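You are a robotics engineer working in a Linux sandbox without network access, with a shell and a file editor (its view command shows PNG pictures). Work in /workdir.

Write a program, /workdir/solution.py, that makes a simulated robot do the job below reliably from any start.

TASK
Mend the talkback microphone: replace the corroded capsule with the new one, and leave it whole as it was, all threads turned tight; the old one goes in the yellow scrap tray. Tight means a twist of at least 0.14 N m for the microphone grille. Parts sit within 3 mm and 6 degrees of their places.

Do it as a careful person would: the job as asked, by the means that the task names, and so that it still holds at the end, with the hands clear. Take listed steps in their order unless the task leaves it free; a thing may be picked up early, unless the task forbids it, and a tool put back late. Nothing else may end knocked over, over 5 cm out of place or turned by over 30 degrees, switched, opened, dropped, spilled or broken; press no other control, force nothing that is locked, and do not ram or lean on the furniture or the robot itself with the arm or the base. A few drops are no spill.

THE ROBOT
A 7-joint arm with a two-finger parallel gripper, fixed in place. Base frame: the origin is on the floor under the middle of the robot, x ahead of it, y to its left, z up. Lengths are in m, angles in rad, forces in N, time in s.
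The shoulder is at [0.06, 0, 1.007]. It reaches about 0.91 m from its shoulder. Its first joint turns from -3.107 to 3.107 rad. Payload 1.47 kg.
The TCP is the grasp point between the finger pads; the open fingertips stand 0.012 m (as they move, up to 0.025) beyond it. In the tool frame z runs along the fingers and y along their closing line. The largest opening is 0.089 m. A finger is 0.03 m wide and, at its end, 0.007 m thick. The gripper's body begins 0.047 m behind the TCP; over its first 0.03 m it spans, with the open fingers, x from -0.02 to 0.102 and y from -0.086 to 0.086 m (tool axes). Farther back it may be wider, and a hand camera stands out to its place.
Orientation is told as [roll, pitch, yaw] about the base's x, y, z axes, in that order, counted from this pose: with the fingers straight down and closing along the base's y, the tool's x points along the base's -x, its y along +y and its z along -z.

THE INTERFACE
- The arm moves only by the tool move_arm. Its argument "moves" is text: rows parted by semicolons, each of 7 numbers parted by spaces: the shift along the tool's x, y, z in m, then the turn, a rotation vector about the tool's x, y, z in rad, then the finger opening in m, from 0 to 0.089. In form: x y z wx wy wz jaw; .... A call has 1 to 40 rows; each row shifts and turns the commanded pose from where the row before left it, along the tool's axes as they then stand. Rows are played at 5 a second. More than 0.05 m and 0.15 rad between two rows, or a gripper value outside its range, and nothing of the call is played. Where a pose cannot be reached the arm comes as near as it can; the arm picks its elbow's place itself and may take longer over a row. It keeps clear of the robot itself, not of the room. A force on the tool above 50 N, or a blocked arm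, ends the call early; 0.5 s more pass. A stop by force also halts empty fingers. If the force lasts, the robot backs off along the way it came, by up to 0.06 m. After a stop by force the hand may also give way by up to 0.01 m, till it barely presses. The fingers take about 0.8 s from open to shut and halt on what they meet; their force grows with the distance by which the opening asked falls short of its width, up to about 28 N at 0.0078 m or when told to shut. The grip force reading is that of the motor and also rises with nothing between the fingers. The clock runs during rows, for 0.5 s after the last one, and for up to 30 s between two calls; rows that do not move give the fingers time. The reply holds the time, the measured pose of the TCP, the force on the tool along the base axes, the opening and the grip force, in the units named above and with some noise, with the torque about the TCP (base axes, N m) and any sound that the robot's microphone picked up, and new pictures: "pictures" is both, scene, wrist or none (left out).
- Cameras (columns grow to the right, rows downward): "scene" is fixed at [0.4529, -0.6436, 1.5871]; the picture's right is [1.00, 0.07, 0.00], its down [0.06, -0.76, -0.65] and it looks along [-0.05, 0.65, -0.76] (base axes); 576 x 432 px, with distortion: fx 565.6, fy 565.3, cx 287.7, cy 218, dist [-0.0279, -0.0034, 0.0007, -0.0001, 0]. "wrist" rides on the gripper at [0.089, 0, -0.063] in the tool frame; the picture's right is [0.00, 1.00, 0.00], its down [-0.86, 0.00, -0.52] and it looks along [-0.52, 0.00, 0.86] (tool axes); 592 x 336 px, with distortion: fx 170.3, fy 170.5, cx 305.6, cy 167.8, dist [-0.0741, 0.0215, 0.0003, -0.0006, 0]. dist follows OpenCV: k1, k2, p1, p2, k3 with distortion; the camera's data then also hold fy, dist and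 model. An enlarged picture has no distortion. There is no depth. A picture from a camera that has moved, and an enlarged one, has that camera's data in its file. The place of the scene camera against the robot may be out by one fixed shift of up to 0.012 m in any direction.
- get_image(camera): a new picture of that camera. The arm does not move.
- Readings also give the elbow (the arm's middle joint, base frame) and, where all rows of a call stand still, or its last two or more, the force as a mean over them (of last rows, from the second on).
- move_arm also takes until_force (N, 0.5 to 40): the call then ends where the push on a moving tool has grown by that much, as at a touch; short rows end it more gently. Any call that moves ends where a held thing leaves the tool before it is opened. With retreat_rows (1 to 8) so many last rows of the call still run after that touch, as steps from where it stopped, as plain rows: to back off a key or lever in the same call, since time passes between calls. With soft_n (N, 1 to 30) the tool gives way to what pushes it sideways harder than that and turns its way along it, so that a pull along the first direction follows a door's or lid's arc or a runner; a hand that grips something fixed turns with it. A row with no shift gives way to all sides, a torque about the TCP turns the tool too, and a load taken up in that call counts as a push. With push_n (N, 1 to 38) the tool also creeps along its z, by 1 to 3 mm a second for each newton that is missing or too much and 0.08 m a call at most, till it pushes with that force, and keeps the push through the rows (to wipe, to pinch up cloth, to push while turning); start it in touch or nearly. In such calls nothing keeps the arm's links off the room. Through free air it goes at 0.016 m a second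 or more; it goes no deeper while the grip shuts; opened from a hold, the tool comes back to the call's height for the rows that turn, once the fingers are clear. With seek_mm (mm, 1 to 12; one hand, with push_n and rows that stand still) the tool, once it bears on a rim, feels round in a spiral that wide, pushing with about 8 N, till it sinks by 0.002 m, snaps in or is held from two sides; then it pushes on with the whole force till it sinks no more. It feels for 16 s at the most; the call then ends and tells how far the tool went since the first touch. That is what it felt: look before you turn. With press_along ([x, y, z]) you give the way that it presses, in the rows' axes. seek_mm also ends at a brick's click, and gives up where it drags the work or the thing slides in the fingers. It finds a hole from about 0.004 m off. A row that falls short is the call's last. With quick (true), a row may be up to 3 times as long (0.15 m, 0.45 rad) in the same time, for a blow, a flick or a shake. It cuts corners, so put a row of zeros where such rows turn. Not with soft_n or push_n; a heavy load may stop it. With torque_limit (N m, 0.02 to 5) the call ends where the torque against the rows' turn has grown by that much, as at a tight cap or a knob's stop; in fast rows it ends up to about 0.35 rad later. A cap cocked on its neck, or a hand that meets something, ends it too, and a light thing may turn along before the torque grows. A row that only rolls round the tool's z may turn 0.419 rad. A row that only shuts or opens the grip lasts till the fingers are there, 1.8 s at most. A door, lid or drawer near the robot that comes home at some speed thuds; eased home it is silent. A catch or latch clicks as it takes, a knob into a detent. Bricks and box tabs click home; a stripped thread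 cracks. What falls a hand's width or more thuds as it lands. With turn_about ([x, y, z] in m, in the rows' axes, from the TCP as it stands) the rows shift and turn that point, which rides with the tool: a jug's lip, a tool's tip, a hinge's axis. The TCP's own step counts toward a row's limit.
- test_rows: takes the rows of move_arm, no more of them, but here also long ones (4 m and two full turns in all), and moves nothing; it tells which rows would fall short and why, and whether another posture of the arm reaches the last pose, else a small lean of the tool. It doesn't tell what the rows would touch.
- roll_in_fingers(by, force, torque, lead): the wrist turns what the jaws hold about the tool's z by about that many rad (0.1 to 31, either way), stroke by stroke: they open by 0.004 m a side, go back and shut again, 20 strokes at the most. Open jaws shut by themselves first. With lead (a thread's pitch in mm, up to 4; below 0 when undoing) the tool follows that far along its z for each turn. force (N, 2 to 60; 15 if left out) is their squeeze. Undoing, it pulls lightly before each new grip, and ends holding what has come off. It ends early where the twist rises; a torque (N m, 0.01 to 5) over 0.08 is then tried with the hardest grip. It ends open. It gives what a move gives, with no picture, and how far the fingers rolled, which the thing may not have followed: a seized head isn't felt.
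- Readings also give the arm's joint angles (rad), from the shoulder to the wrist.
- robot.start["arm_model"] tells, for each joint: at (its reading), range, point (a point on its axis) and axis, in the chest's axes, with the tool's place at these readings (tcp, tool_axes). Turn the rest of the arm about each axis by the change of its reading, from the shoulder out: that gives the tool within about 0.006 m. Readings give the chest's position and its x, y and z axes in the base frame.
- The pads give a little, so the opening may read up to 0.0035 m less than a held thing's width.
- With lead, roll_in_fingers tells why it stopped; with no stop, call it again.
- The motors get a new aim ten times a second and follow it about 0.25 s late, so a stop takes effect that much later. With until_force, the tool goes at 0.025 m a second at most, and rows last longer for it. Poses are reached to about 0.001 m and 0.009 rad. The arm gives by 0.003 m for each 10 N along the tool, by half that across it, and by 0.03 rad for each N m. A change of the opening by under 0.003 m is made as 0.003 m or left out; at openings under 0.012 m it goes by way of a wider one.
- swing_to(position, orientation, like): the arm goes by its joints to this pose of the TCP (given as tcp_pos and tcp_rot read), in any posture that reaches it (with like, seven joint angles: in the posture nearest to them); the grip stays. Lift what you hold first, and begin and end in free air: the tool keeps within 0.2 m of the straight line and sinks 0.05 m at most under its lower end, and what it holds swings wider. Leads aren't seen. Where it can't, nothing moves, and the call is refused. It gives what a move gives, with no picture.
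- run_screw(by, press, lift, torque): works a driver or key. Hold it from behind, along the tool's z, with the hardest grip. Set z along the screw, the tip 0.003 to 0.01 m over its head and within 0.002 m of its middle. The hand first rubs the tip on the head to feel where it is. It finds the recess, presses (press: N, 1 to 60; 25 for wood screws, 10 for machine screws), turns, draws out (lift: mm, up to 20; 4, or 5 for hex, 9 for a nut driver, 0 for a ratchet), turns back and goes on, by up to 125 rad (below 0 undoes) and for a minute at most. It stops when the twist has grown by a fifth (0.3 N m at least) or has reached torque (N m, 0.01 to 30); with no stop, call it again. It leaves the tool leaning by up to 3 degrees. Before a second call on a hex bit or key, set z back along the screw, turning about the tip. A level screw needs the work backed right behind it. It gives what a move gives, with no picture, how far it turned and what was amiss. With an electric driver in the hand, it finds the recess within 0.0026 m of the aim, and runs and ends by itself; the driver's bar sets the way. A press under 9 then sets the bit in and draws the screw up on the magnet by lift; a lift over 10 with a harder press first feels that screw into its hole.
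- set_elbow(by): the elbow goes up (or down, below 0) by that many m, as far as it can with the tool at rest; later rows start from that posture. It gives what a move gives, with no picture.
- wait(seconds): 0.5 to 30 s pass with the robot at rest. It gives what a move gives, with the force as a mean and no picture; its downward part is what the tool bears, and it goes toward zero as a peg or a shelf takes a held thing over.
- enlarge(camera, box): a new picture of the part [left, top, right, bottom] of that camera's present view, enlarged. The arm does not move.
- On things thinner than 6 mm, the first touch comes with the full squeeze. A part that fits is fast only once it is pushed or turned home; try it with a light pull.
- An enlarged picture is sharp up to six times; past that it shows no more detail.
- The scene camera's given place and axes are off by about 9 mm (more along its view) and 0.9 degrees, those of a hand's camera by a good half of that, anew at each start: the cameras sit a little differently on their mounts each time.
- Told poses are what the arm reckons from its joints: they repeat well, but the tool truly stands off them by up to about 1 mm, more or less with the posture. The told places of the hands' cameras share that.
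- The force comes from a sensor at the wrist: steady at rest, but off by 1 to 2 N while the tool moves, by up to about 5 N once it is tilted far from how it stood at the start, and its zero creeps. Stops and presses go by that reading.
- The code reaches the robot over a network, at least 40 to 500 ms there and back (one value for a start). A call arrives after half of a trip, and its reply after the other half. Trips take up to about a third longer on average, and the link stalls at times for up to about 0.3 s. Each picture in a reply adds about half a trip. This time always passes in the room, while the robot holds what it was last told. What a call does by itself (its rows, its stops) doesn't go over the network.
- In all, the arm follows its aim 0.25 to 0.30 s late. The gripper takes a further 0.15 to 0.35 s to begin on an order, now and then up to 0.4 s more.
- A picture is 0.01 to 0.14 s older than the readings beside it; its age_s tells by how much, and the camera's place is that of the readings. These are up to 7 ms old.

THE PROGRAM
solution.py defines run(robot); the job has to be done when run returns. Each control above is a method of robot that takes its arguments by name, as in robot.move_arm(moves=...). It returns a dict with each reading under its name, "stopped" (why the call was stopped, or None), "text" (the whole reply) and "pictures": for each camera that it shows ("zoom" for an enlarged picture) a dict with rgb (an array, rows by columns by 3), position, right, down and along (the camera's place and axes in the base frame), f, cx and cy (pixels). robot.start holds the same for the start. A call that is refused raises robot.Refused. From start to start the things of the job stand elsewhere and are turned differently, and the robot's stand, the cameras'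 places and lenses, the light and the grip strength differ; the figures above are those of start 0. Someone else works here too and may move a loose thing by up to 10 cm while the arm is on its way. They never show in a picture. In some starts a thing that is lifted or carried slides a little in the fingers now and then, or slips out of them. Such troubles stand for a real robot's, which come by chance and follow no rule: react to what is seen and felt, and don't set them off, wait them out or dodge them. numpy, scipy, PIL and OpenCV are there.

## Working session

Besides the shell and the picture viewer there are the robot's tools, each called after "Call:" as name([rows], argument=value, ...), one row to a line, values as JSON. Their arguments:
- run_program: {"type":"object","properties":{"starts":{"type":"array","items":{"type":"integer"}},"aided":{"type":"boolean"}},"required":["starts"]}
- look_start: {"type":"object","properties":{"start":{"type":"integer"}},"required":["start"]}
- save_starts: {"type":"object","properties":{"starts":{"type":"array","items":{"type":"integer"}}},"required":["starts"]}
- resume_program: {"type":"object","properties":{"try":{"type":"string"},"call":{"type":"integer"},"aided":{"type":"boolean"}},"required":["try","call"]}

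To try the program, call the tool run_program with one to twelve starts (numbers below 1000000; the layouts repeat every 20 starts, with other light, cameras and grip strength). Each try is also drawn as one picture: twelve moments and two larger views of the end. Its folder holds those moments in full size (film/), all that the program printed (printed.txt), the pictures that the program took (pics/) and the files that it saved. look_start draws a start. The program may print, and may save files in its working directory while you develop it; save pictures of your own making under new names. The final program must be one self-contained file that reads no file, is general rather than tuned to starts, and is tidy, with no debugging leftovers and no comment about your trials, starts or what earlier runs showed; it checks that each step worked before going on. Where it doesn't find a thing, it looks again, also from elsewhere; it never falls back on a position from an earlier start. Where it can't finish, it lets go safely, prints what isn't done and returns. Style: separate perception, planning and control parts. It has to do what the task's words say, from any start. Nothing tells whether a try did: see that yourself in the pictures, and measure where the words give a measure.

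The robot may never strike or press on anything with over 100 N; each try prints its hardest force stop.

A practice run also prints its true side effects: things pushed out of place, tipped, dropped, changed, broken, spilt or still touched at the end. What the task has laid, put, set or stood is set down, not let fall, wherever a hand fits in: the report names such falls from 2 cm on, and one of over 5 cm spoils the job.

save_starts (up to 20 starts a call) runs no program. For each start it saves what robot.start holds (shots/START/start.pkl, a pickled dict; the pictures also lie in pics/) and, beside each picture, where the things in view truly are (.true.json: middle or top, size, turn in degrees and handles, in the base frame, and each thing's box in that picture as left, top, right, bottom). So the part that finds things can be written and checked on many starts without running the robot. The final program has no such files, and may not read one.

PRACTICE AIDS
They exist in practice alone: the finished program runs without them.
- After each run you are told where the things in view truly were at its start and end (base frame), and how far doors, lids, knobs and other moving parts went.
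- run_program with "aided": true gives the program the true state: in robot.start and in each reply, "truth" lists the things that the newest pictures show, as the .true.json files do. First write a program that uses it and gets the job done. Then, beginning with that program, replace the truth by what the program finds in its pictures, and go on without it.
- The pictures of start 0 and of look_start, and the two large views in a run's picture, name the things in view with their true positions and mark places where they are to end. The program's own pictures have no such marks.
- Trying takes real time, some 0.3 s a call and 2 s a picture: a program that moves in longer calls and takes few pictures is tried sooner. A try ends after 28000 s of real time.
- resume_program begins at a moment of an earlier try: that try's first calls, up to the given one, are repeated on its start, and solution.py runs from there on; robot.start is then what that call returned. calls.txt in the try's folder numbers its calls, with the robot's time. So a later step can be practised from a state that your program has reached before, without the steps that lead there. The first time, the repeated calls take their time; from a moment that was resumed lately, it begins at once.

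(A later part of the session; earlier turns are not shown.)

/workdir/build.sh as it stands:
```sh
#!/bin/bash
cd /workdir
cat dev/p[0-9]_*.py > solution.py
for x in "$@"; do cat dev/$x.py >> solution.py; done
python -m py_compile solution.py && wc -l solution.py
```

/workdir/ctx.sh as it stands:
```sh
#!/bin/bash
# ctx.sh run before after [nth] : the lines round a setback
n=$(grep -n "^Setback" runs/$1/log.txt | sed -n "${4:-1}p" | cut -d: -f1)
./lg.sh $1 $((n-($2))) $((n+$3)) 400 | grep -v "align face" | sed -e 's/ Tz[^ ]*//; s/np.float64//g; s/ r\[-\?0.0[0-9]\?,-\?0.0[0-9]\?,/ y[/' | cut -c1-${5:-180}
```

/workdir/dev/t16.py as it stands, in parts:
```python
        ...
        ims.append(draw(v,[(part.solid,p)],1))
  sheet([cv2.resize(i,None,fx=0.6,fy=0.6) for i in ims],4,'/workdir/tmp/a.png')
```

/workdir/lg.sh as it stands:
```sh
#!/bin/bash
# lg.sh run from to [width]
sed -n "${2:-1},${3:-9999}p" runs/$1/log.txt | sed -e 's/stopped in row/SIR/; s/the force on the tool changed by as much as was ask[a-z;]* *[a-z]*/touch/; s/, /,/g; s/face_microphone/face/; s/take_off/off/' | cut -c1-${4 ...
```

View /workdir/runs/037_start319/film.png

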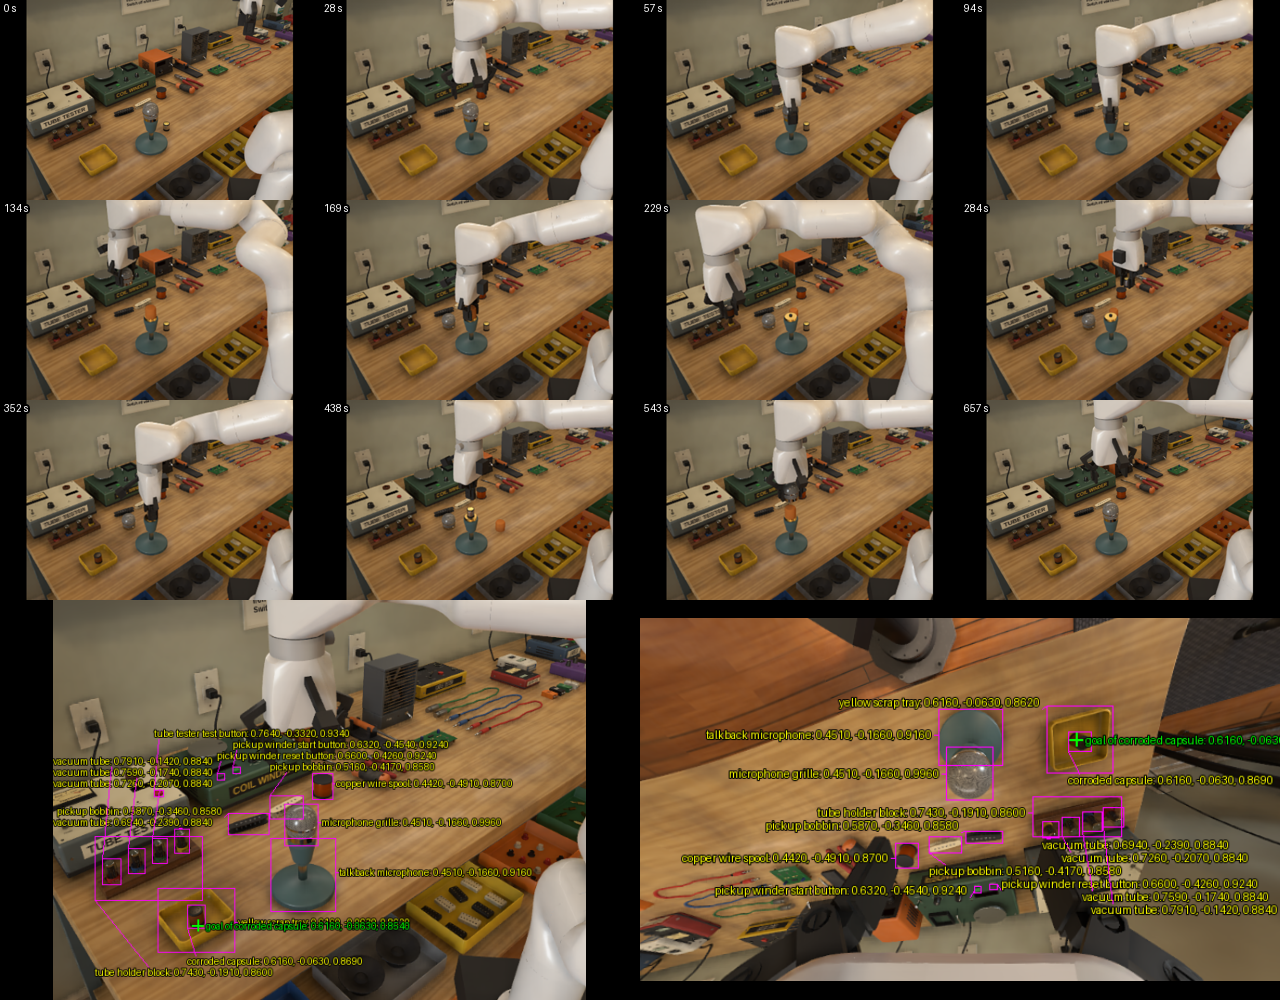

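View /workdir/runs/037_start322/film.png

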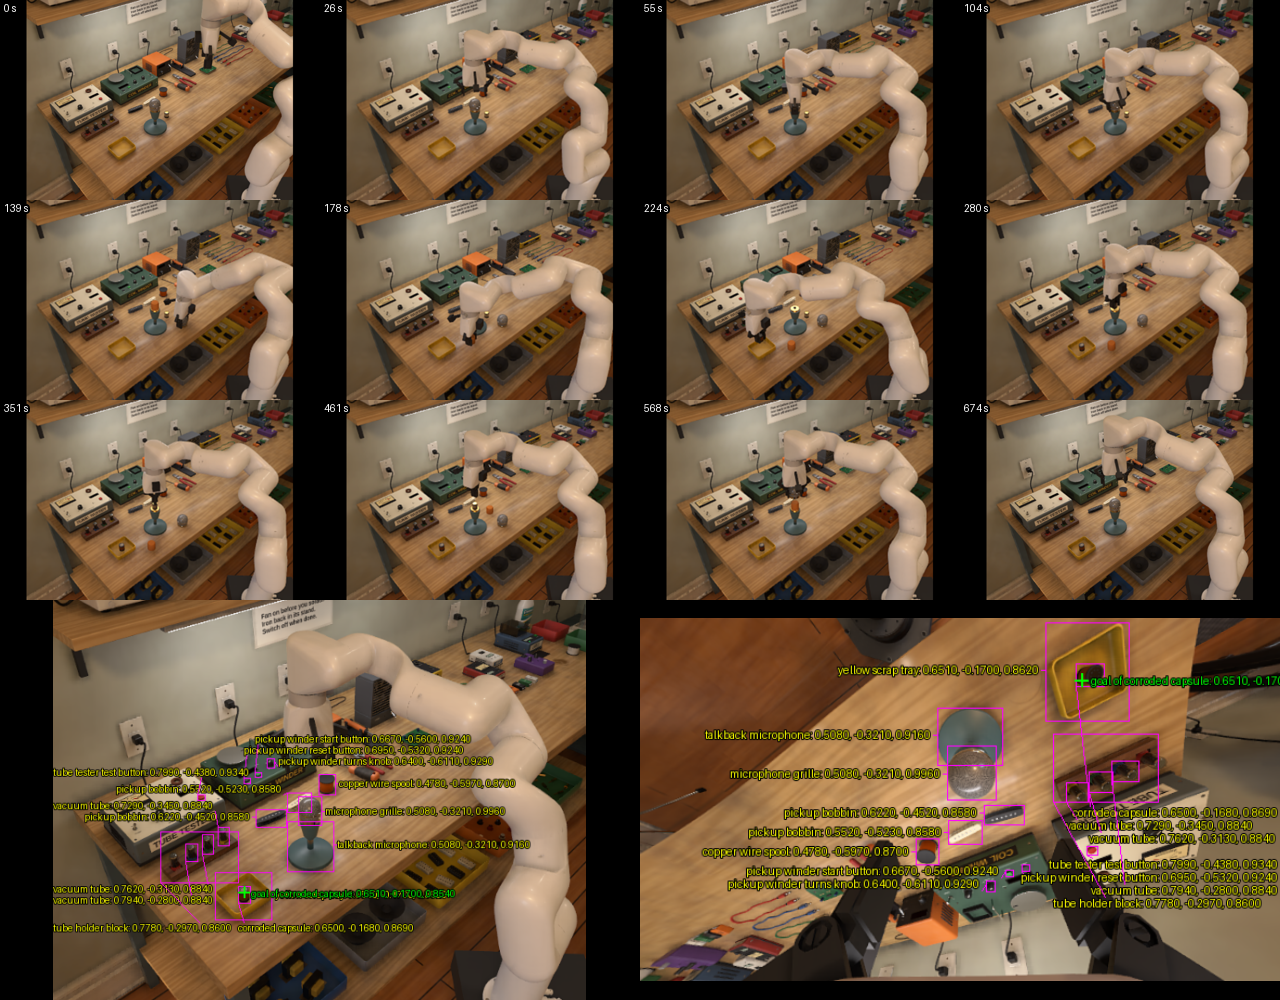

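```bash
cd /workdir && cat > tmp/mont.py <<'P'
import sys,glob,cv2,numpy as np,os
rows=[]
n=int(sys.argv[1])
for r in sys.argv[2:]:
    fs=sorted(glob.glob(f'runs/{r}/pics/*_zoom.png'))[-n:]
    ims=[]
    for f in fs:
        im=cv2.imread(f); h,w=im.shape[:2]; s=min(130/w,130/h); im=cv2.resize(im,(int(w*s),int(h*s)),interpolation=cv2.INTER_AREA)
        c=np.zeros((132,112,3),np.uint8); im=im[:, max(0,(im.shape[1]-110)//2):][:, :110]; c[:im.shape[0],:im.shape[1]]=im
        cv2.putText(c,r.split('start')[1]+':'+os.path.basename(f)[:3],(1,10),0,0.38,(255,255,255),1); ims.append(c)
    rows.append(np.hstack(ims))
cv2.imwrite('tmp/mont.png',np.vstack(rows))
P
python3 tmp/mont.py 13 037_start{316,317,318,319,320,321,322,323,324,325}
```

```text
(no output)
```

View /workdir/tmp/mont.png

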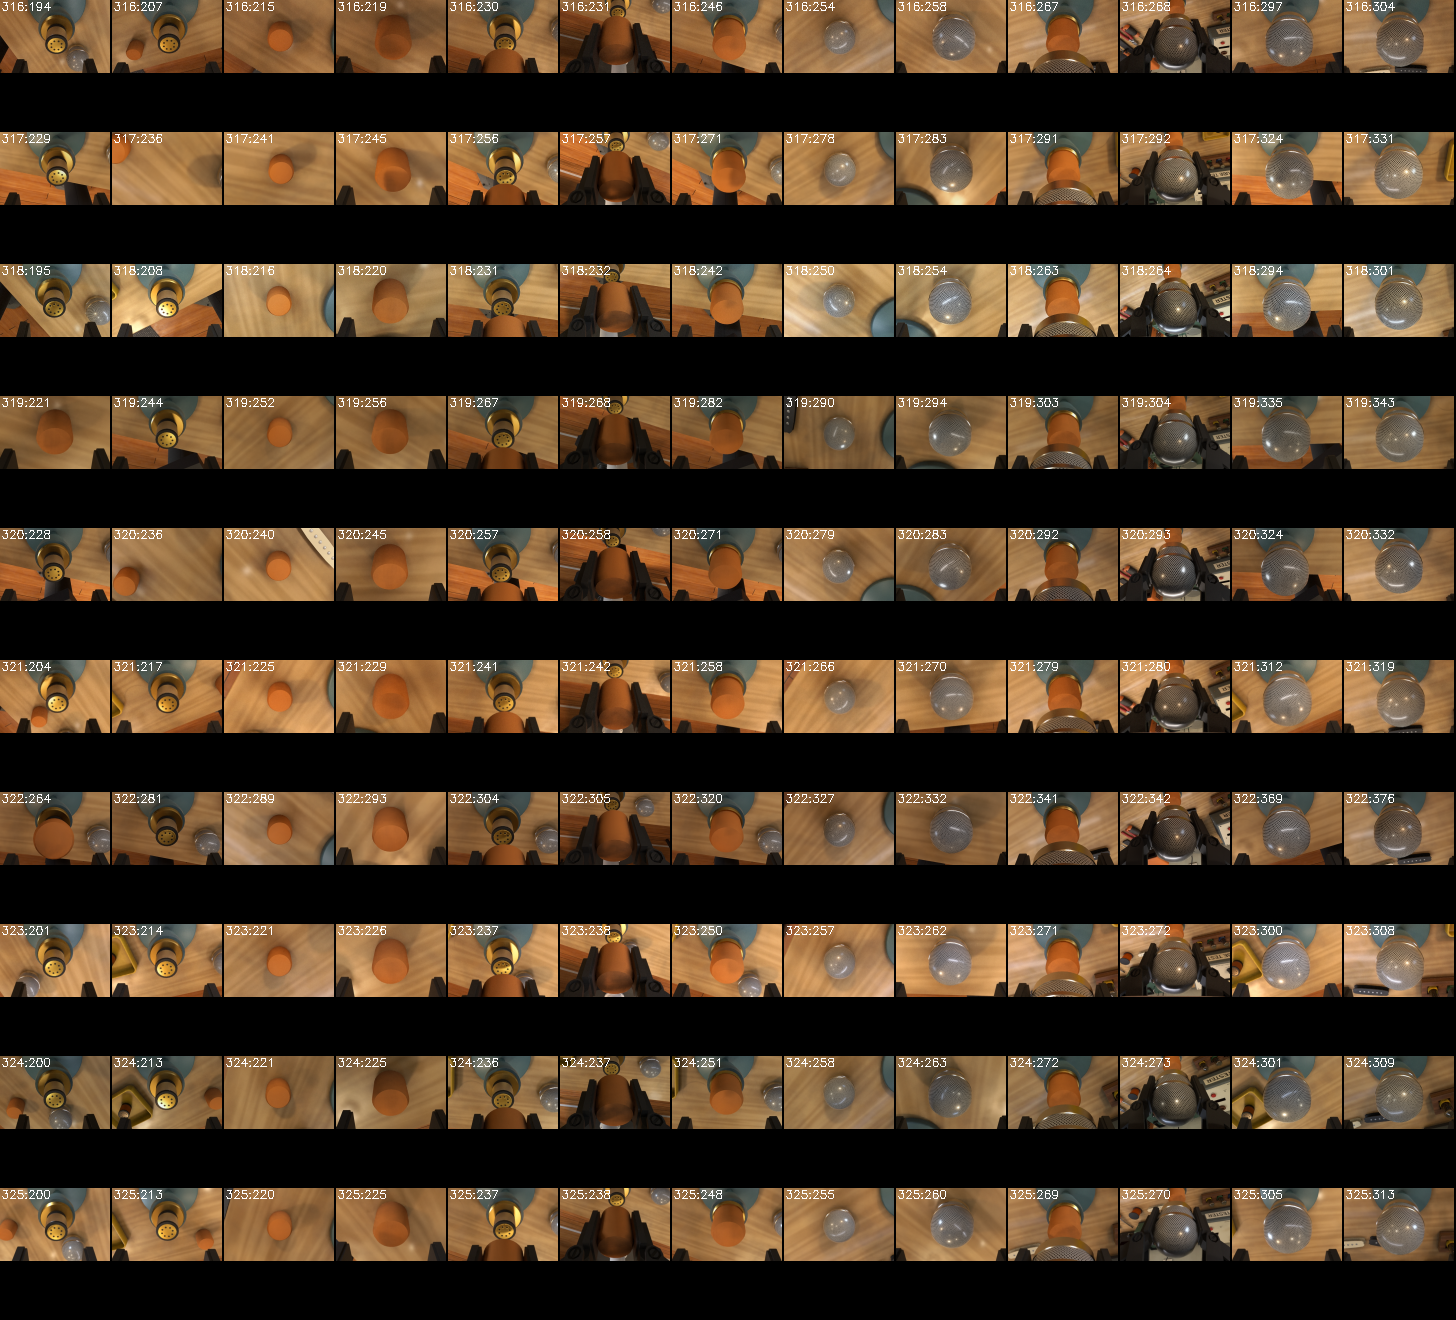

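```bash
cd /workdir && ./build.sh debug_tail
```

```text
1692 solution.py
```

Call:
run_program(starts=[319,322], aided=true)

```text
start 319: the program ran to its end; ended at 598 s after 278 calls; force stops 0; side effects: none; picture: runs/038_start319/film.png
truly, at the start (base frame, m): talkback microphone middle [0.451, -0.166, 0.916], turned -132.0 degrees; new capsule middle [0.403, -0.254, 0.865], turned 142.0 degrees; microphone grille middle [0.451, -0.166, 0.996], turned -132.0 degrees; yellow scrap tray top [0.615, -0.063, 0.854], turned -135.0 degrees
truly, at the end (base frame, m): talkback microphone middle [0.451, -0.166, 0.916], turned -132.0 degrees; microphone grille middle [0.451, -0.166, 0.996], turned 61.0 degrees; corroded capsule middle [0.615, -0.062, 0.869], turned 23.0 degrees; yellow scrap tray top [0.616, -0.063, 0.854], turned -135.0 degrees; yellow scrap tray middle [0.616, -0.063, 0.862], turned -135.0 degrees; vacuum tube middle [0.694, -0.239, 0.884], turned -135.0 degrees; pickup bobbin middle [0.587, -0.346, 0.858], turned 35.0 degrees; vacuum tube middle [0.726, -0.207, 0.884], turned -135.0 degrees; pickup bobbin middle [0.516, -0.417, 0.858], turned 49.0 degrees; pickup winder reset button middle [0.66, -0.426, 0.924], slid to -0.0 (shut 0.0, open 0.003); vacuum tube middle [0.759, -0.174, 0.884], turned -135.0 degrees; pickup winder start button middle [0.632, -0.454, 0.924], slid to -0.0 (shut 0.0, open 0.003); tube holder block middle [0.743, -0.191, 0.86], turned -45.0 degrees; tube tester test button middle [0.764, -0.332, 0.934], slid to -0.0 (shut 0.0, open 0.003); copper wire spool middle [0.442, -0.491, 0.87], turned -45.0 degrees; vacuum tube middle [0.791, -0.142, 0.884], turned -135.0 degrees
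truly, parts that move: pickup winder reset button slides from 0 (shut) to 3 (open) mm: -0 at the start, -0 to -0 on the way, -0 at the end; pickup winder start button slides from 0 (shut) to 3 (open) mm: -0 at the start, -0 to -0 on the way, -0 at the end; tube tester test button slides from 0 (shut) to 3 (open) mm: -0 at the start, -0 to -0 on the way, -0 at the end; pickup winder turns knob turns from 0 (shut) to 270 (open) degrees: 0 at the start, 0 to 0 on the way, 0 at the end; pickup winder speed knob turns from 0 (shut) to 270 (open) degrees: 0 at the start, 0 to 0 on the way, 0 at the end; pickup winder power switch turns from 0 (shut) to 50 (open) degrees: -0 at the start, -0 to -0 on the way, -0 at the end; tube tester heater knob turns from 0 (shut) to 270 (open) degrees: 0 at the start, 0 to 0 on the way, 0 at the end; tube tester power switch turns from 0 (shut) to 50 (open) degrees: -0 at the start, -0 to -0 on the way, -0 at the end
The grille is tight at 0.21 N m.
The microphone is mended.
 calls 278 pics 44 t 598.3 cpu 15

start 322: the program ran to its end; ended at 607 s after 298 calls; force stops 0; side effects: none; picture: runs/038_start322/film.png
truly, at the start (base frame, m): talkback microphone middle [0.508, -0.321, 0.916], turned -139.0 degrees; new capsule middle [0.453, -0.406, 0.865], turned -48.0 degrees; microphone grille middle [0.508, -0.321, 0.996], turned -139.0 degrees; yellow scrap tray top [0.651, -0.169, 0.854], turned -135.0 degrees
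truly, at the end (base frame, m): talkback microphone middle [0.508, -0.321, 0.916], turned -139.0 degrees; microphone grille middle [0.508, -0.321, 0.996], turned 54.0 degrees; corroded capsule middle [0.652, -0.168, 0.869], turned -154.0 degrees; yellow scrap tray top [0.652, -0.17, 0.854], turned -135.0 degrees; pickup bobbin middle [0.622, -0.452, 0.858], turned 35.0 degrees; vacuum tube middle [0.729, -0.345, 0.884], turned -135.0 degrees; pickup bobbin middle [0.552, -0.523, 0.858], turned 49.0 degrees; yellow scrap tray middle [0.652, -0.17, 0.862], turned -135.0 degrees; pickup winder reset button middle [0.695, -0.532, 0.924], slid to -0.0 (shut 0.0, open 0.003); vacuum tube middle [0.762, -0.313, 0.884], turned -135.0 degrees; pickup winder start button middle [0.667, -0.56, 0.924], slid to -0.0 (shut 0.0, open 0.003); tube tester test button middle [0.799, -0.438, 0.934], slid to -0.0 (shut 0.0, open 0.003); pickup winder turns knob middle [0.64, -0.611, 0.929], turned to 0.0 degrees (shut 0.0, open 270.0); vacuum tube middle [0.794, -0.28, 0.884], turned -135.0 degrees; copper wire spool middle [0.478, -0.597, 0.87], turned -45.0 degrees; tube holder block middle [0.778, -0.297, 0.86], turned -45.0 degrees
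truly, parts that move: pickup winder reset button slides from 0 (shut) to 3 (open) mm: -0 at the start, -0 to -0 on the way, -0 at the end; pickup winder start button slides from 0 (shut) to 3 (open) mm: -0 at the start, -0 to -0 on the way, -0 at the end; tube tester test button slides from 0 (shut) to 3 (open) mm: -0 at the start, -0 to -0 on the way, -0 at the end; pickup winder turns knob turns from 0 (shut) to 270 (open) degrees: 0 at the start, 0 to 0 on the way, 0 at the end; pickup winder speed knob turns from 0 (shut) to 270 (open) degrees: 0 at the start, 0 to 0 on the way, 0 at the end; pickup winder power switch turns from 0 (shut) to 50 (open) degrees: -0 at the start, -0 to -0 on the way, -0 at the end; tube tester heater knob turns from 0 (shut) to 270 (open) degrees: 0 at the start, 0 to 0 on the way, 0 at the end; soldering station heat knob turns from 0 (shut) to 270 (open) degrees: 0 at the start, 0 to 0 on the way, 0 at the end
Setback: the new capsule is not where it was.
The grille is tight at 0.22 N m.
The microphone is mended.
 calls 298 pics 51 t 607.3 cpu 24
```

```bash
cd /workdir && ./build.sh; cmp solution.py dev/good_v2.py; ./ctx.sh 038_start319 14 8 1 220; echo -----; ./ctx.sh 038_start322 48 2 1 220
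```

```text
1626 solution.py
-----
#98 t209 remove_capsule.off.unplug.nudge p[0.5082,-0.3216,1.0028] y[2.52] F[0.1,-0.5,-10.1] o0.0248 g28.0 j-0.02 s-0.5  
#99 t210 remove_capsule.off.unplug.nudge p[0.5086,-0.3209,1.0096] y[2.52] F[-0.6,0.3,-0.5] o0.0248 g28.3 j-0.02 s-0.5 ['heard: pop']  |old [0.508,-0.32,0.997] y-140 t0
#100 t212 remove_capsule.off.unplug.nudge p[0.5084,-0.321,1.0092] y[2.52] F[-0.3,-0.0,-0.2] o0.0248 g28.2 j-0.02 s-0.5   |old [0.508,-0.321,0.996] y-140 t0
#101 t213 off.hold.rise.follow p[0.5084,-0.3208,1.0703] y[2.52] F[-0.2,0.2,-0.8] o0.0248 g27.8 j-0.02 s-0.5   |old [0.508,-0.32,1.057] y-140 t0
#102 t216 find.visit.travel.follow p[0.6519,-0.1728,1.0702] y[2.26] F[-0.4,0.0,-0.6] o0.0248 g27.8 j0.58 s-0.2   |old [0.652,-0.172,1.057] y-155 t1
#103 visit.inspect.look_at.close_up [252,75,357,174] 
    recognise inspect scrap tray 0.93 [ 0.6521 -0.168   0.8626] lean 0.00 yaw 0.00
    plan ('corroded capsule',array([ 0.6521,-0.168 , 0.8817]),array([2.27,0.  ]),'gap 0.011')
#104 t218 remove_capsule.discard.travel.follow p[0.6524,-0.1675,1.0707] y[2.26] F[-0.2,0.0,-0.7] o0.0248 g28.0 j0.58 s-0.2   |old [0.652,-0.167,1.058] y-154 t1
#105 t221 remove_capsule.discard.travel.follow p[0.6525,-0.1686,0.9411] y[2.26] F[-0.5,0.1,-0.5] o0.0248 g27.9 j0.58 s-0.2   |old [0.652,-0.168,0.928] y-154 t0
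#106 discard.inspect.look_at.close_up [209,79,404,251] 
    recognise inspect scrap tray 0.81 [ 0.6567 -0.1734  0.8626] lean 0.00 yaw 0.00
#107 t226 remove_capsule.discard.set_down.lower p[0.6519,-0.1687,0.8818] y[2.27] F[-0.7,0.4,0.2] o0.0248 g27.5 j0.56 s-0.2 ['SIR 16: touch']  |old [0.651,-0.168,0.869] y-154 t0 |tray [0.651,-0.17,0.854] y-135 t0
#108 t227 remove_capsule.discard.set_down.lower p[0.6522,-0.1689,0.8818] y[2.27] F[-0.6,0.0,0.1] o0.0248 g28.4 j0.56 s-0.2 ['SIR 2: touch']  |old [0.652,-0.168,0.869] y-154 t0 |tray [0.652,-0.17,0.854] y-135 t0
#109 t228 remove_capsule.discard.set_down.set_jaw p[0.6522,-0.1689,0.8818] y[2.27] F[-0.4,0.0,-0.2] o0.0356 g0.0 j0.56 s-0.2  
#110 t231 discard.set_down.rise.follow p[0.6521,-0.1682,1.0692] y[2.27] F[-0.3,0.0,-0.7] o0.0356 g0.0 j0.57 s-0.2  
#111 t232 find.visit.travel.follow p[0.6566,-0.1733,1.0712] y[2.26] F[-0.2,0.1,-0.3] o0.0356 g0.0 j0.58 s-0.2  
#112 visit.inspect.look_at.close_up [253,75,358,174] 
    recognise inspect scrap tray 0.88 [ 0.6526 -0.1685  0.8626] lean 0.00 yaw 0.00
#113 t234 remove_capsule.is_on.feel_crown.set_jaw p[0.6565,-0.173,1.0712] y[2.25] F[-0.3,0.0,-0.2] o0.0595 g0.0 j0.58 s-0.2  
#114 t237 face.hover.travel.follow p[0.509,-0.3221,1.0706] y[1.94] F[0.1,0.5,-0.4] o0.0595 g0.0 j0.54 s-0.4  
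#115 is_on.feel_crown.face.close_up [273,120,347,210] 
#116 t239 feel_crown.g.touch_top.set_jaw p[0.5085,-0.3227,1.0707] y[1.94] F[-0.3,0.0,-0.3] o0.0000 g22.0 j0.54 s-0.4  
#117 t244 feel_crown.g.touch_top.lower p[0.5082,-0.3222,1.0069] y[1.94] F[-0.2,0.1,0.1] o0.0000 g21.9 j0.54 s-0.4 ['SIR 20: touch'] 
#118 t245 feel_crown.g.touch_top.lower p[0.508,-0.3221,1.0069] y[1.94] F[-0.5,0.2,0.2] o0.0000 g21.4 j0.54 s-0.4 ['SIR 2: touch'] 
    touch_top 0.9824 over bench 0.1323
#119 t247 is_on.feel_crown.rise.follow p[0.5079,-0.3217,1.0704] y[1.94] F[-0.4,0.0,-0.5] o0.0000 g21.7 j0.54 s-0.4  
Done: pull the corroded capsule.
Done: put the corroded capsule in the scrap tray.
#120 t249 mount.fetch.pick.set_jaw p[0.5079,-0.3217,1.0706] y[1.94] F[-0.5,0.1,-0.4] o0.0480 g0.0 j0.54 s-0.4  
#121 t253 find.visit.travel.follow p[0.4556,-0.4048,1.07] y[-0.06] F[-0.2,0.2,-0.3] o0.0480 g0.0 j2.29 s-0.4  
#122 visit.inspect.look_at.close_up [278,96,335,157] 
    recognise inspect new capsule 0.80 [ 0.4533 -0.4064  0.8655] lean 0.00 yaw 0.00
#123 fetch.pick.look.wide  
    sweep take_stock grille n1 0.92 [ 0.3738 -0.3544  0.8501]
    sweep take_stock liner n1 0.95 [ 0.517  -0.1866  0.8501]
    plan ('new capsule',array([ 0.4533,-0.4064, 0.8777]),array([1.14,0.  ]),'gap 0.014')
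#124 t257 pick.approach.travel.follow p[0.4527,-0.4062,1.0701] y[1.14] F[-0.5,0.1,-0.2] o0.0480 g0.1 j1.12 s-0.5  
#125 t261 pick.approach.travel.follow p[0.453,-0.4062,0.9281] y[1.14] F[-0.4,0.1,-0.2] o0.0480 g0.0 j1.10 s-0.5   |new [0.462,-0.46,0.865] y-48 t0
#126 pick.approach.look_at.close_up [276,138,341,215]  |new [0.462,-0.464,0.865] y-48 t0
    refine approach 0.00 [ 0.4533 -0.4064  0.8655]
#127 approach.inspect.look_at.close_up [262,124,355,230]  |new [0.465,-0.481,0.865] y-49 t0
    recognise inspect new capsule 0.05 [ 0.4509 -0.3947  0.8621] lean 1.57 yaw -2.36
Setback: the new capsule is not where it was.
#128 t264 clear_hand.set_jaw p[0.4531,-0.4064,0.9282] y[1.14] F[-0.3,0.2,-0.2] o0.0601 g0.0 j1.10 s-0.5  
#129 t266 clear_hand.rise.follow p[0.4532,-0.406,1.0698] y[1.14] F[-0.3,0.2,-0.7] o0.0601 g0.0 j1.12 s-0.5  sed: invalid option -- '1'
Usage: sed [OPTION]... {script-only-if-no-other-script} [input-file]...

  -n, --quiet, --silent
                 suppress automatic printing of pattern space
      --debug
                 annotate program execution
  -e script, --expression=script
                 add the script to the commands to be executed
  -f script-file, --file=script-file
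                 add the contents of script-file to the commands to be executed
  --follow-symlinks
                 follow symlinks when processing in place
  -i[SUFFIX], --in-place[=SUFFIX]
                 edit files in place (makes backup if SUFFIX supplied)
  -l N, --line-length=N
                 specify the desired line-wrap length for the 'l' command
  --posix
                 disable all GNU extensions.
  -E, -r, --regexp-extended
                 use extended regular expressions in the script
                 (for portability use POSIX -E).
  -s, --separate
                 consider files as separate rather than as a single,
                 continuous long stream.
      --sandbox
                 operate in sandbox mode (disable e/r/w commands).
  -u, --unbuffered
                 load minimal amounts of data from the input files and flush
                 the output buffers more often
  -z, --null-data
                 separate lines by NUL characters
      --help     display this help and exit
      --version  output version information and exit

If no -e, --expression, -f, or --file option is given, then the first
non-option argument is taken as the sed script to interpret.  All
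remaining arguments are names of input files; if no input files are
specified, then the standard input is read.

GNU sed home page: <https://www.gnu.org/software/sed/>.
General help using GNU software: <https://www.gnu.org/gethelp/>.
```

```bash
cd /workdir && python3 - <<'P'
import glob,cv2,numpy as np,os
def row(r,lo,hi):
    ims=[]
    for f in sorted(glob.glob(f'runs/{r}/pics/*_zoom.png')):
        k=int(os.path.basename(f)[:3])
        if lo<=k<=hi:
            im=cv2.imread(f); h,w=im.shape[:2]; s=300/h; im=cv2.resize(im,(int(w*s),300)); im=im[:,max(0,(im.shape[1]-260)//2):][:,:260]
            c=np.zeros((300,262,3),np.uint8); c[:,:im.shape[1]]=im; cv2.putText(c,f'{r[-3:]}:{k}',(2,14),0,0.5,(255,255,255),1); ims.append(c)
    ims=(ims+[np.zeros((300,262,3),np.uint8)]*6)[:6]
    return np.hstack(ims)
cv2.imwrite('tmp/a.png',np.vstack([row('037_start322',212,270),row('037_start319',212,260)]))
P
sed -n 196,240p runs/037_start322/calls.txt | tr '\n' ';'; echo; sed -n 190,216p runs/037_start319/calls.txt | tr '\n' ';'
```

```text
196 385.3 s enlarge;197 388.1 s move_arm;198 389.3 s move_arm;199 390.4 s move_arm;200 391.9 s move_arm;201 393.1 s move_arm;202 394.3 s move_arm;203 395.9 s move_arm;204 397.0 s move_arm;205 398.2 s move_arm;206 399.6 s move_arm;207 400.9 s move_arm;208 402.2 s move_arm;209 403.4 s move_arm;210 404.7 s move_arm;211 406.2 s move_arm;212 407.6 s move_arm;213 409.1 s move_arm;214 410.1 s move_arm;215 410.3 s enlarge;216 412.8 s move_arm;217 414.3 s move_arm;218 415.4 s move_arm;219 416.4 s move_arm;220 418.1 s move_arm;221 419.1 s move_arm;222 419.3 s enlarge;223 421.7 s move_arm;224 423.2 s move_arm;225 424.4 s move_arm;226 425.3 s move_arm;227 427.3 s move_arm;228 428.3 s move_arm;229 428.5 s enlarge;230 432.1 s move_arm;231 434.1 s move_arm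;232 436.4 s move_arm;233 437.8 s move_arm;234 440.1 s move_arm;235 440.3 s get_image;236 441.4 s move_arm;237 445.4 s move_arm;238 448.2 s move_arm;239 449.1 s move_arm;240 450.3 s move_arm;
190 400.3 s move_arm;191 401.9 s move_arm;192 403.4 s move_arm;193 405.1 s move_arm;194 407.4 s move_arm;195 410.2 s move_arm;196 411.9 s move_arm;197 413.5 s move_arm;198 415.7 s move_arm;199 416.0 s get_image;200 417.2 s move_arm;201 421.2 s move_arm;202 424.3 s move_arm;203 425.8 s move_arm;204 427.0 s move_arm;205 428.6 s move_arm;206 431.4 s move_arm;207 433.0 s move_arm;208 435.0 s move_arm;209 435.3 s enlarge;210 437.7 s move_arm;211 441.1 s move_arm;212 442.2 s move_arm;213 443.4 s move_arm;214 445.4 s move_arm;215 449.6 s move_arm;216 449.9 s enlarge;
```

View /workdir/tmp/a.png

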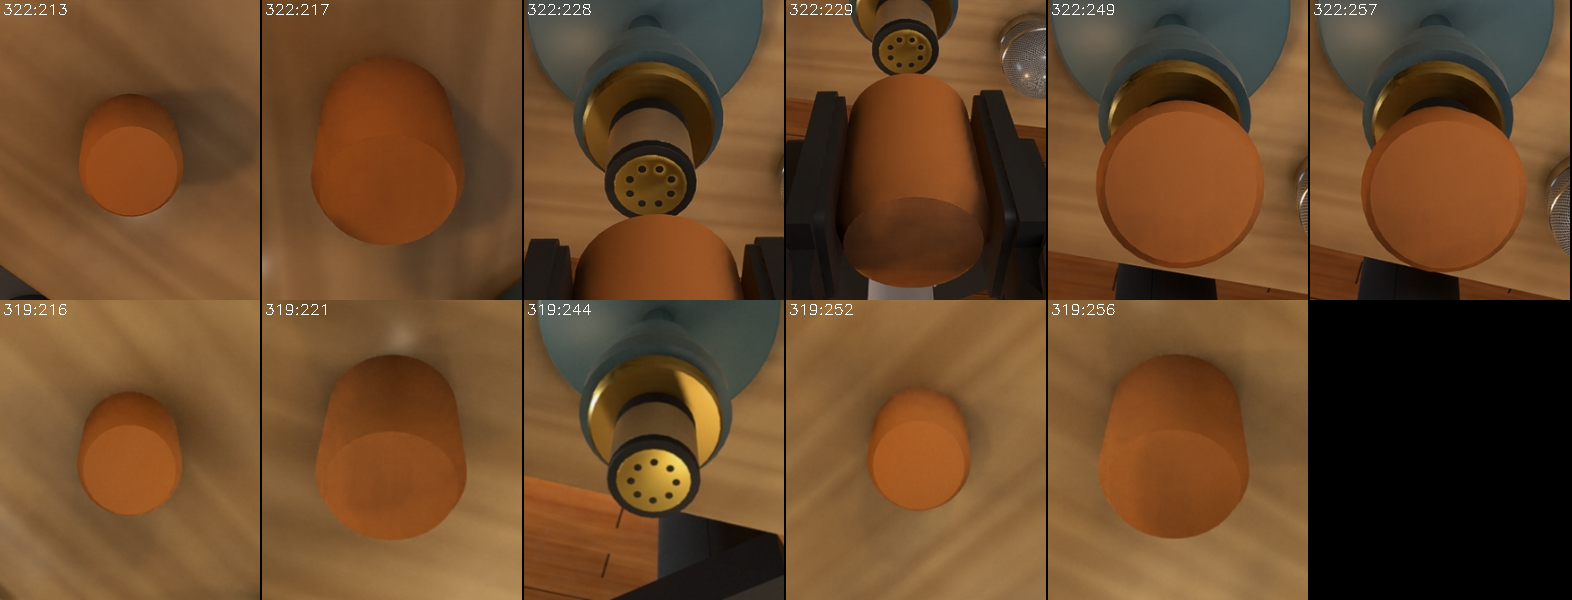

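```bash
cd /workdir && grep -l "liner is not seated" runs/*/printed.txt runs/*/log.txt 2>/dev/null; grep -h "offer liner" runs/03[1-8]*/log.txt | awk '{print $4}' | sort -n | tr '\n' ' '; cat > solution.py <<'P'
def show(o):
    print(o['time_s'], o['tcp_pos'], o['tcp_rot'], o['wrist_force'], o['opening'], o['grasp_force'], o['stopped'])
    for x in o.get('truth') or []:
        if x['name'] in ('foam liner','new capsule','talkback microphone'): print('   ',x['name'],x.get('centre'),x.get('tilt'))
def run(robot):
    show(robot.start)
    show(robot.get_image(camera='wrist'))
P
```

```text
runs/020_start225/printed.txt
runs/031_start262/printed.txt
runs/037_start322/printed.txt
runs/020_start225/log.txt
runs/031_start262/log.txt
-0.0014 -0.0011 -0.0010 -0.0009 -0.0007 -0.0007 -0.0007 -0.0006 -0.0006 -0.0006 -0.0005 -0.0005 -0.0004 -0.0003 -0.0003 -0.0002 -0.0001 -0.0001 -0.0000 0.0000 0.0000 0.0002 0.0002 0.0004 0.0005 0.0010 0.0010 0.0028 0.0037 0.0108 0.0171 0.0214 0.0237 
```

Call:
resume_program(try="037_start322", call=200, aided=true)

```text
start 322: the program crashed; ended at 392 s after 1 calls; force stops 0; side effects: mic foam is still touched; picture: runs/039_start322/film.png
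truly, at the start (base frame, m): talkback microphone middle [0.508, -0.321, 0.916], turned -139.0 degrees; new capsule middle [0.453, -0.406, 0.865], turned -48.0 degrees; microphone grille middle [0.508, -0.321, 0.996], turned -139.0 degrees; yellow scrap tray top [0.651, -0.169, 0.854], turned -135.0 degrees
truly, at the end (base frame, m): talkback microphone middle [0.508, -0.321, 0.916], turned -139.0 degrees; foam liner middle [0.509, -0.323, 1.025], turned -116.0 degrees; new capsule middle [0.508, -0.321, 0.99], turned 31.0 degrees; microphone grille middle [0.373, -0.351, 0.878], turned -176.0 degrees; corroded capsule middle [0.65, -0.168, 0.869], turned -138.0 degrees; yellow scrap tray top [0.651, -0.17, 0.854], turned -135.0 degrees; pickup bobbin middle [0.622, -0.452, 0.858], turned 35.0 degrees; vacuum tube middle [0.729, -0.345, 0.884], turned -135.0 degrees; pickup bobbin middle [0.552, -0.523, 0.858], turned 49.0 degrees; yellow scrap tray middle [0.651, -0.17, 0.862], turned -135.0 degrees; vacuum tube middle [0.762, -0.313, 0.884], turned -135.0 degrees; pickup winder reset button middle [0.695, -0.532, 0.924], slid to -0.0 (shut 0.0, open 0.003); pickup winder start button middle [0.667, -0.56, 0.924], slid to -0.0 (shut 0.0, open 0.003); copper wire spool middle [0.478, -0.597, 0.87], turned -45.0 degrees; tube holder block middle [0.778, -0.297, 0.86], turned -45.0 degrees; vacuum tube middle [0.794, -0.28, 0.884], turned -135.0 degrees
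truly, parts that move: pickup winder reset button slides from 0 (shut) to 3 (open) mm: -0 at the start, -0 to -0 on the way, -0 at the end; pickup winder start button slides from 0 (shut) to 3 (open) mm: -0 at the start, -0 to -0 on the way, -0 at the end; tube tester test button slides from 0 (shut) to 3 (open) mm: -0 at the start, -0 to -0 on the way, -0 at the end; pickup winder turns knob turns from 0 (shut) to 270 (open) degrees: 0 at the start, 0 to 0 on the way, 0 at the end; pickup winder speed knob turns from 0 (shut) to 270 (open) degrees: 0 at the start, 0 to 0 on the way, 0 at the end; tube tester heater knob turns from 0 (shut) to 270 (open) degrees: 0 at the start, 0 to 0 on the way, 0 at the end
391.9 [0.5081, -0.3224, 1.0305] [0.002, -0.002, 2.522] [-0.8, 0.1, -0.3] 0.0335 1.4 stopped in row 4: the held thing left the tool; the commanded pose is now the measured one
    talkback microphone [0.508, -0.321, 0.916] 0
    new capsule [0.508, -0.321, 0.99] 0
Traceback (most recent call last):
  File "solution.py", line 7, in run
    show(robot.get_image(camera='wrist'))
    ~~~~^^^^^^^^^^^^^^^^^^^^^^^^^^^^^^^^^
  File "solution.py", line 2, in show
    print(o['time_s'], o['tcp_pos'], o['tcp_rot'], o['wrist_force'], o['opening'], o['grasp_force'], o['stopped'])
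          ~^^^^^^^^^^
KeyError: 'time_s'
```

```bash
cd /workdir && cp solution.py dev/probe.py && ./build.sh; ls runs | tail -2
```

```text
1626 solution.py
038_start322
039_start322
```

```bash
cd /workdir && for f in runs/03[1-8]*/log.txt; do grep -H "offer liner" $f | awk '$5>0.002'; done; python3 - <<'P'
import glob,re,numpy as np
rows=[]
for f in sorted(glob.glob('/workdir/runs/03[1-8]*/log.txt')):
    T={};last=None;first=True
    L=open(f).read().split('\n')
    inl=False;done=False
    for i,l in enumerate(L):
        for k,v in re.findall(r'\|(\w+) (\[[^\]]*\])',l): T[k]=np.array(eval(v))
        if 'Done: press the new' in l: inl=True
        if inl and 'offer.settle' in l and not done:
            p=np.array(eval(re.search(r' p(\[[^\]]*\])',l).group(1))); r=eval(re.search(r' r(\[[^\]]*\])',l).group(1))
            g=re.search(r' o([\d.]+) g([\d.]+)',l).groups()
            last=(p,r[2],dict(T),g)
        if inl and last and not done and 'offer.lower' in l: done=True
        if inl and last and 'offer liner' in l:
            p,yaw,t,g=last; ax=np.array([[-np.cos(yaw),-np.sin(yaw)],[-np.sin(yaw),np.cos(yaw)]])
            print(f.split('/')[3],'foam-cap',(ax@(t['foam']-t['new'])[:2]*1000).round(1),'tool-cap',(ax@(p-t['new'])[:2]*1000).round(1),g,l.split('left')[1][:50])
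            break
P
```

```text
runs/031_start262/log.txt:    offer liner left 0.0237 grip [-0.      0.      0.0272]
runs/031_start262/log.txt:    offer liner left 0.0171 grip [-0.0003  0.      0.0228]
runs/031_start262/log.txt:    offer liner left 0.0108 grip [ 0.001  -0.0001  0.0222]
runs/031_start262/log.txt:    offer liner left 0.0214 grip [0.     0.     0.0217]
runs/031_start264/log.txt:    offer liner left 0.0037 grip [-0.     -0.0001  0.0307]
runs/032_start264/log.txt:    offer liner left 0.0028 grip [-0.0002  0.      0.0261]
031_start260 foam-cap [0. 0.] tool-cap [-0.6  0.8] ('0.0348', '2.4')  0.0010 grip [0.0004 0.0001 0.0274]
031_start261 foam-cap [-1.4 -0.3] tool-cap [-1.9 -0.9] ('0.0353', '0.9')  -0.0006 grip [-0.0002  0.      0.0258]
031_start262 foam-cap [2.6 1.9] tool-cap [-0.1  1.3] ('0.0349', '0.9')  0.0237 grip [-0.      0.      0.0272]
031_start263 foam-cap [-1.3 -0.6] tool-cap [-1.  -0.4] ('0.0347', '0.8')  -0.0007 grip [0.0001 0.0001 0.0264]
031_start264 foam-cap [0. 0.] tool-cap [0.6 0.4] ('0.0348', '2.0')  0.0037 grip [-0.     -0.0001  0.0307]
031_start265 foam-cap [ 0.9 -0.3] tool-cap [ 1. -0.] ('0.0352', '1.3')  -0.0001 grip [-0.0003 -0.      0.0264]
031_start266 foam-cap [0. 0.] tool-cap [ 0.2 -0.9] ('0.0353', '1.6')  -0.0010 grip [ 0.0002 -0.0001  0.0267]
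031_start304 foam-cap [0. 0.] tool-cap [-0.7  0.1] ('0.0355', '1.5')  -0.0006 grip [0.0007 0.     0.0299]
031_start308 foam-cap [-0.8  0.5] tool-cap [-0.5 -0.3] ('0.0353', '2.2')  -0.0003 grip [-0.0001  0.      0.0274]
031_start310 foam-cap [1.4 0.2] tool-cap [0.3 1.2] ('0.0356', '1.1')  -0.0009 grip [-0.0003 -0.      0.0275]
031_start313 foam-cap [0. 0.] tool-cap [0.  0.2] ('0.0340', '0.5')  0.0000 grip [-0.0004  0.      0.026 ]
031_start315 foam-cap [0.5 0.9] tool-cap [0.7 1.3] ('0.0349', '1.1')  -0.0007 grip [-0.0005 -0.      0.026 ]
032_start262 foam-cap [0.6 0.8] tool-cap [1.  0.7] ('0.0352', '1.1')  -0.0005 grip [-0.0006  0.0001  0.0275]
032_start264 foam-cap [0. 0.] tool-cap [0.1 0.1] ('0.0351', '1.7')  0.0028 grip [-0.0002  0.      0.0261]
032_start268 foam-cap [-0.8  0.5] tool-cap [-0.1 -0.7] ('0.0348', '0.7')  0.0000 grip [-0.0003  0.      0.0259]
032_start270 foam-cap [0. 0.] tool-cap [ 0.6 -0.3] ('0.0341', '1.2')  0.0004 grip [ 0.0001 -0.      0.0274]
032_start271 foam-cap [-1.3 -0.5] tool-cap [-1.3  0.1] ('0.0352', '1.1')  -0.0004 grip [0.0005 0.     0.027 ]
032_start272 foam-cap [-0.8 -0.5] tool-cap [-0.9 -0.2] ('0.0356', '1.7')  -0.0006 grip [ 0.0007 -0.      0.0276]
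032_start274 foam-cap [0. 0.] tool-cap [ 0.6 -0.1] ('0.0349', '0.7')  0.0005 grip [-0.0003  0.      0.026 ]
035_start267 foam-cap [1.3 0.5] tool-cap [1.2 0.1] ('0.0353', '1.5')  -0.0002 grip [-0.0003 -0.      0.0264]
035_start269 foam-cap [ 0.9 -0.3] tool-cap [ 0.7 -0.1] ('0.0332', '2.1')  0.0010 grip [-0.0001  0.      0.0306]
035_start272 foam-cap [0. 0.] tool-cap [0.3 0.2] ('0.0353', '2.6')  0.0002 grip [ 0.0001 -0.0001  0.0263]
035_start275 foam-cap [0. 0.] tool-cap [ 0.5 -0.3] ('0.0348', '1.1')  -0.0001 grip [-0.0001 -0.0001  0.0268]
035_start276 foam-cap [0. 0.] tool-cap [0.1 0.6] ('0.0352', '0.8')  -0.0005 grip [ 0.     -0.      0.0261]
035_start304 foam-cap [0. 0.] tool-cap [0.1 0.1] ('0.0355', '1.3')  -0.0014 grip [-0.0004  0.      0.0308]
036_start262 foam-cap [-0.8  0.6] tool-cap [-0.7  0.7] ('0.0352', '0.4')  -0.0003 grip [-0.0001 -0.      0.0262]
036_start264 foam-cap [0.6 0.8] tool-cap [0.8 1. ] ('0.0351', '1.9')  0.0002 grip [-0.0002  0.      0.0267]
036_start273 foam-cap [1.4 0.2] tool-cap [1.7 2.1] ('0.0335', '0.9')  -0.0000 grip [-0.0002  0.      0.0258]
038_start319 foam-cap [-0.4 -0.9] tool-cap [-1.  -0.6] ('0.0348', '0.7')  -0.0011 grip [0.0005 0.     0.028 ]
038_start322 foam-cap [-0.6 -0.8] tool-cap [ 0.1 -0.4] ('0.0335', '0.8')  -0.0007 grip [-0.0004  0.      0.0271]
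```

```bash
cd /workdir && ./build.sh && cmp solution.py dev/good_v2.py && echo same
```

```text
1626 solution.py
same
```

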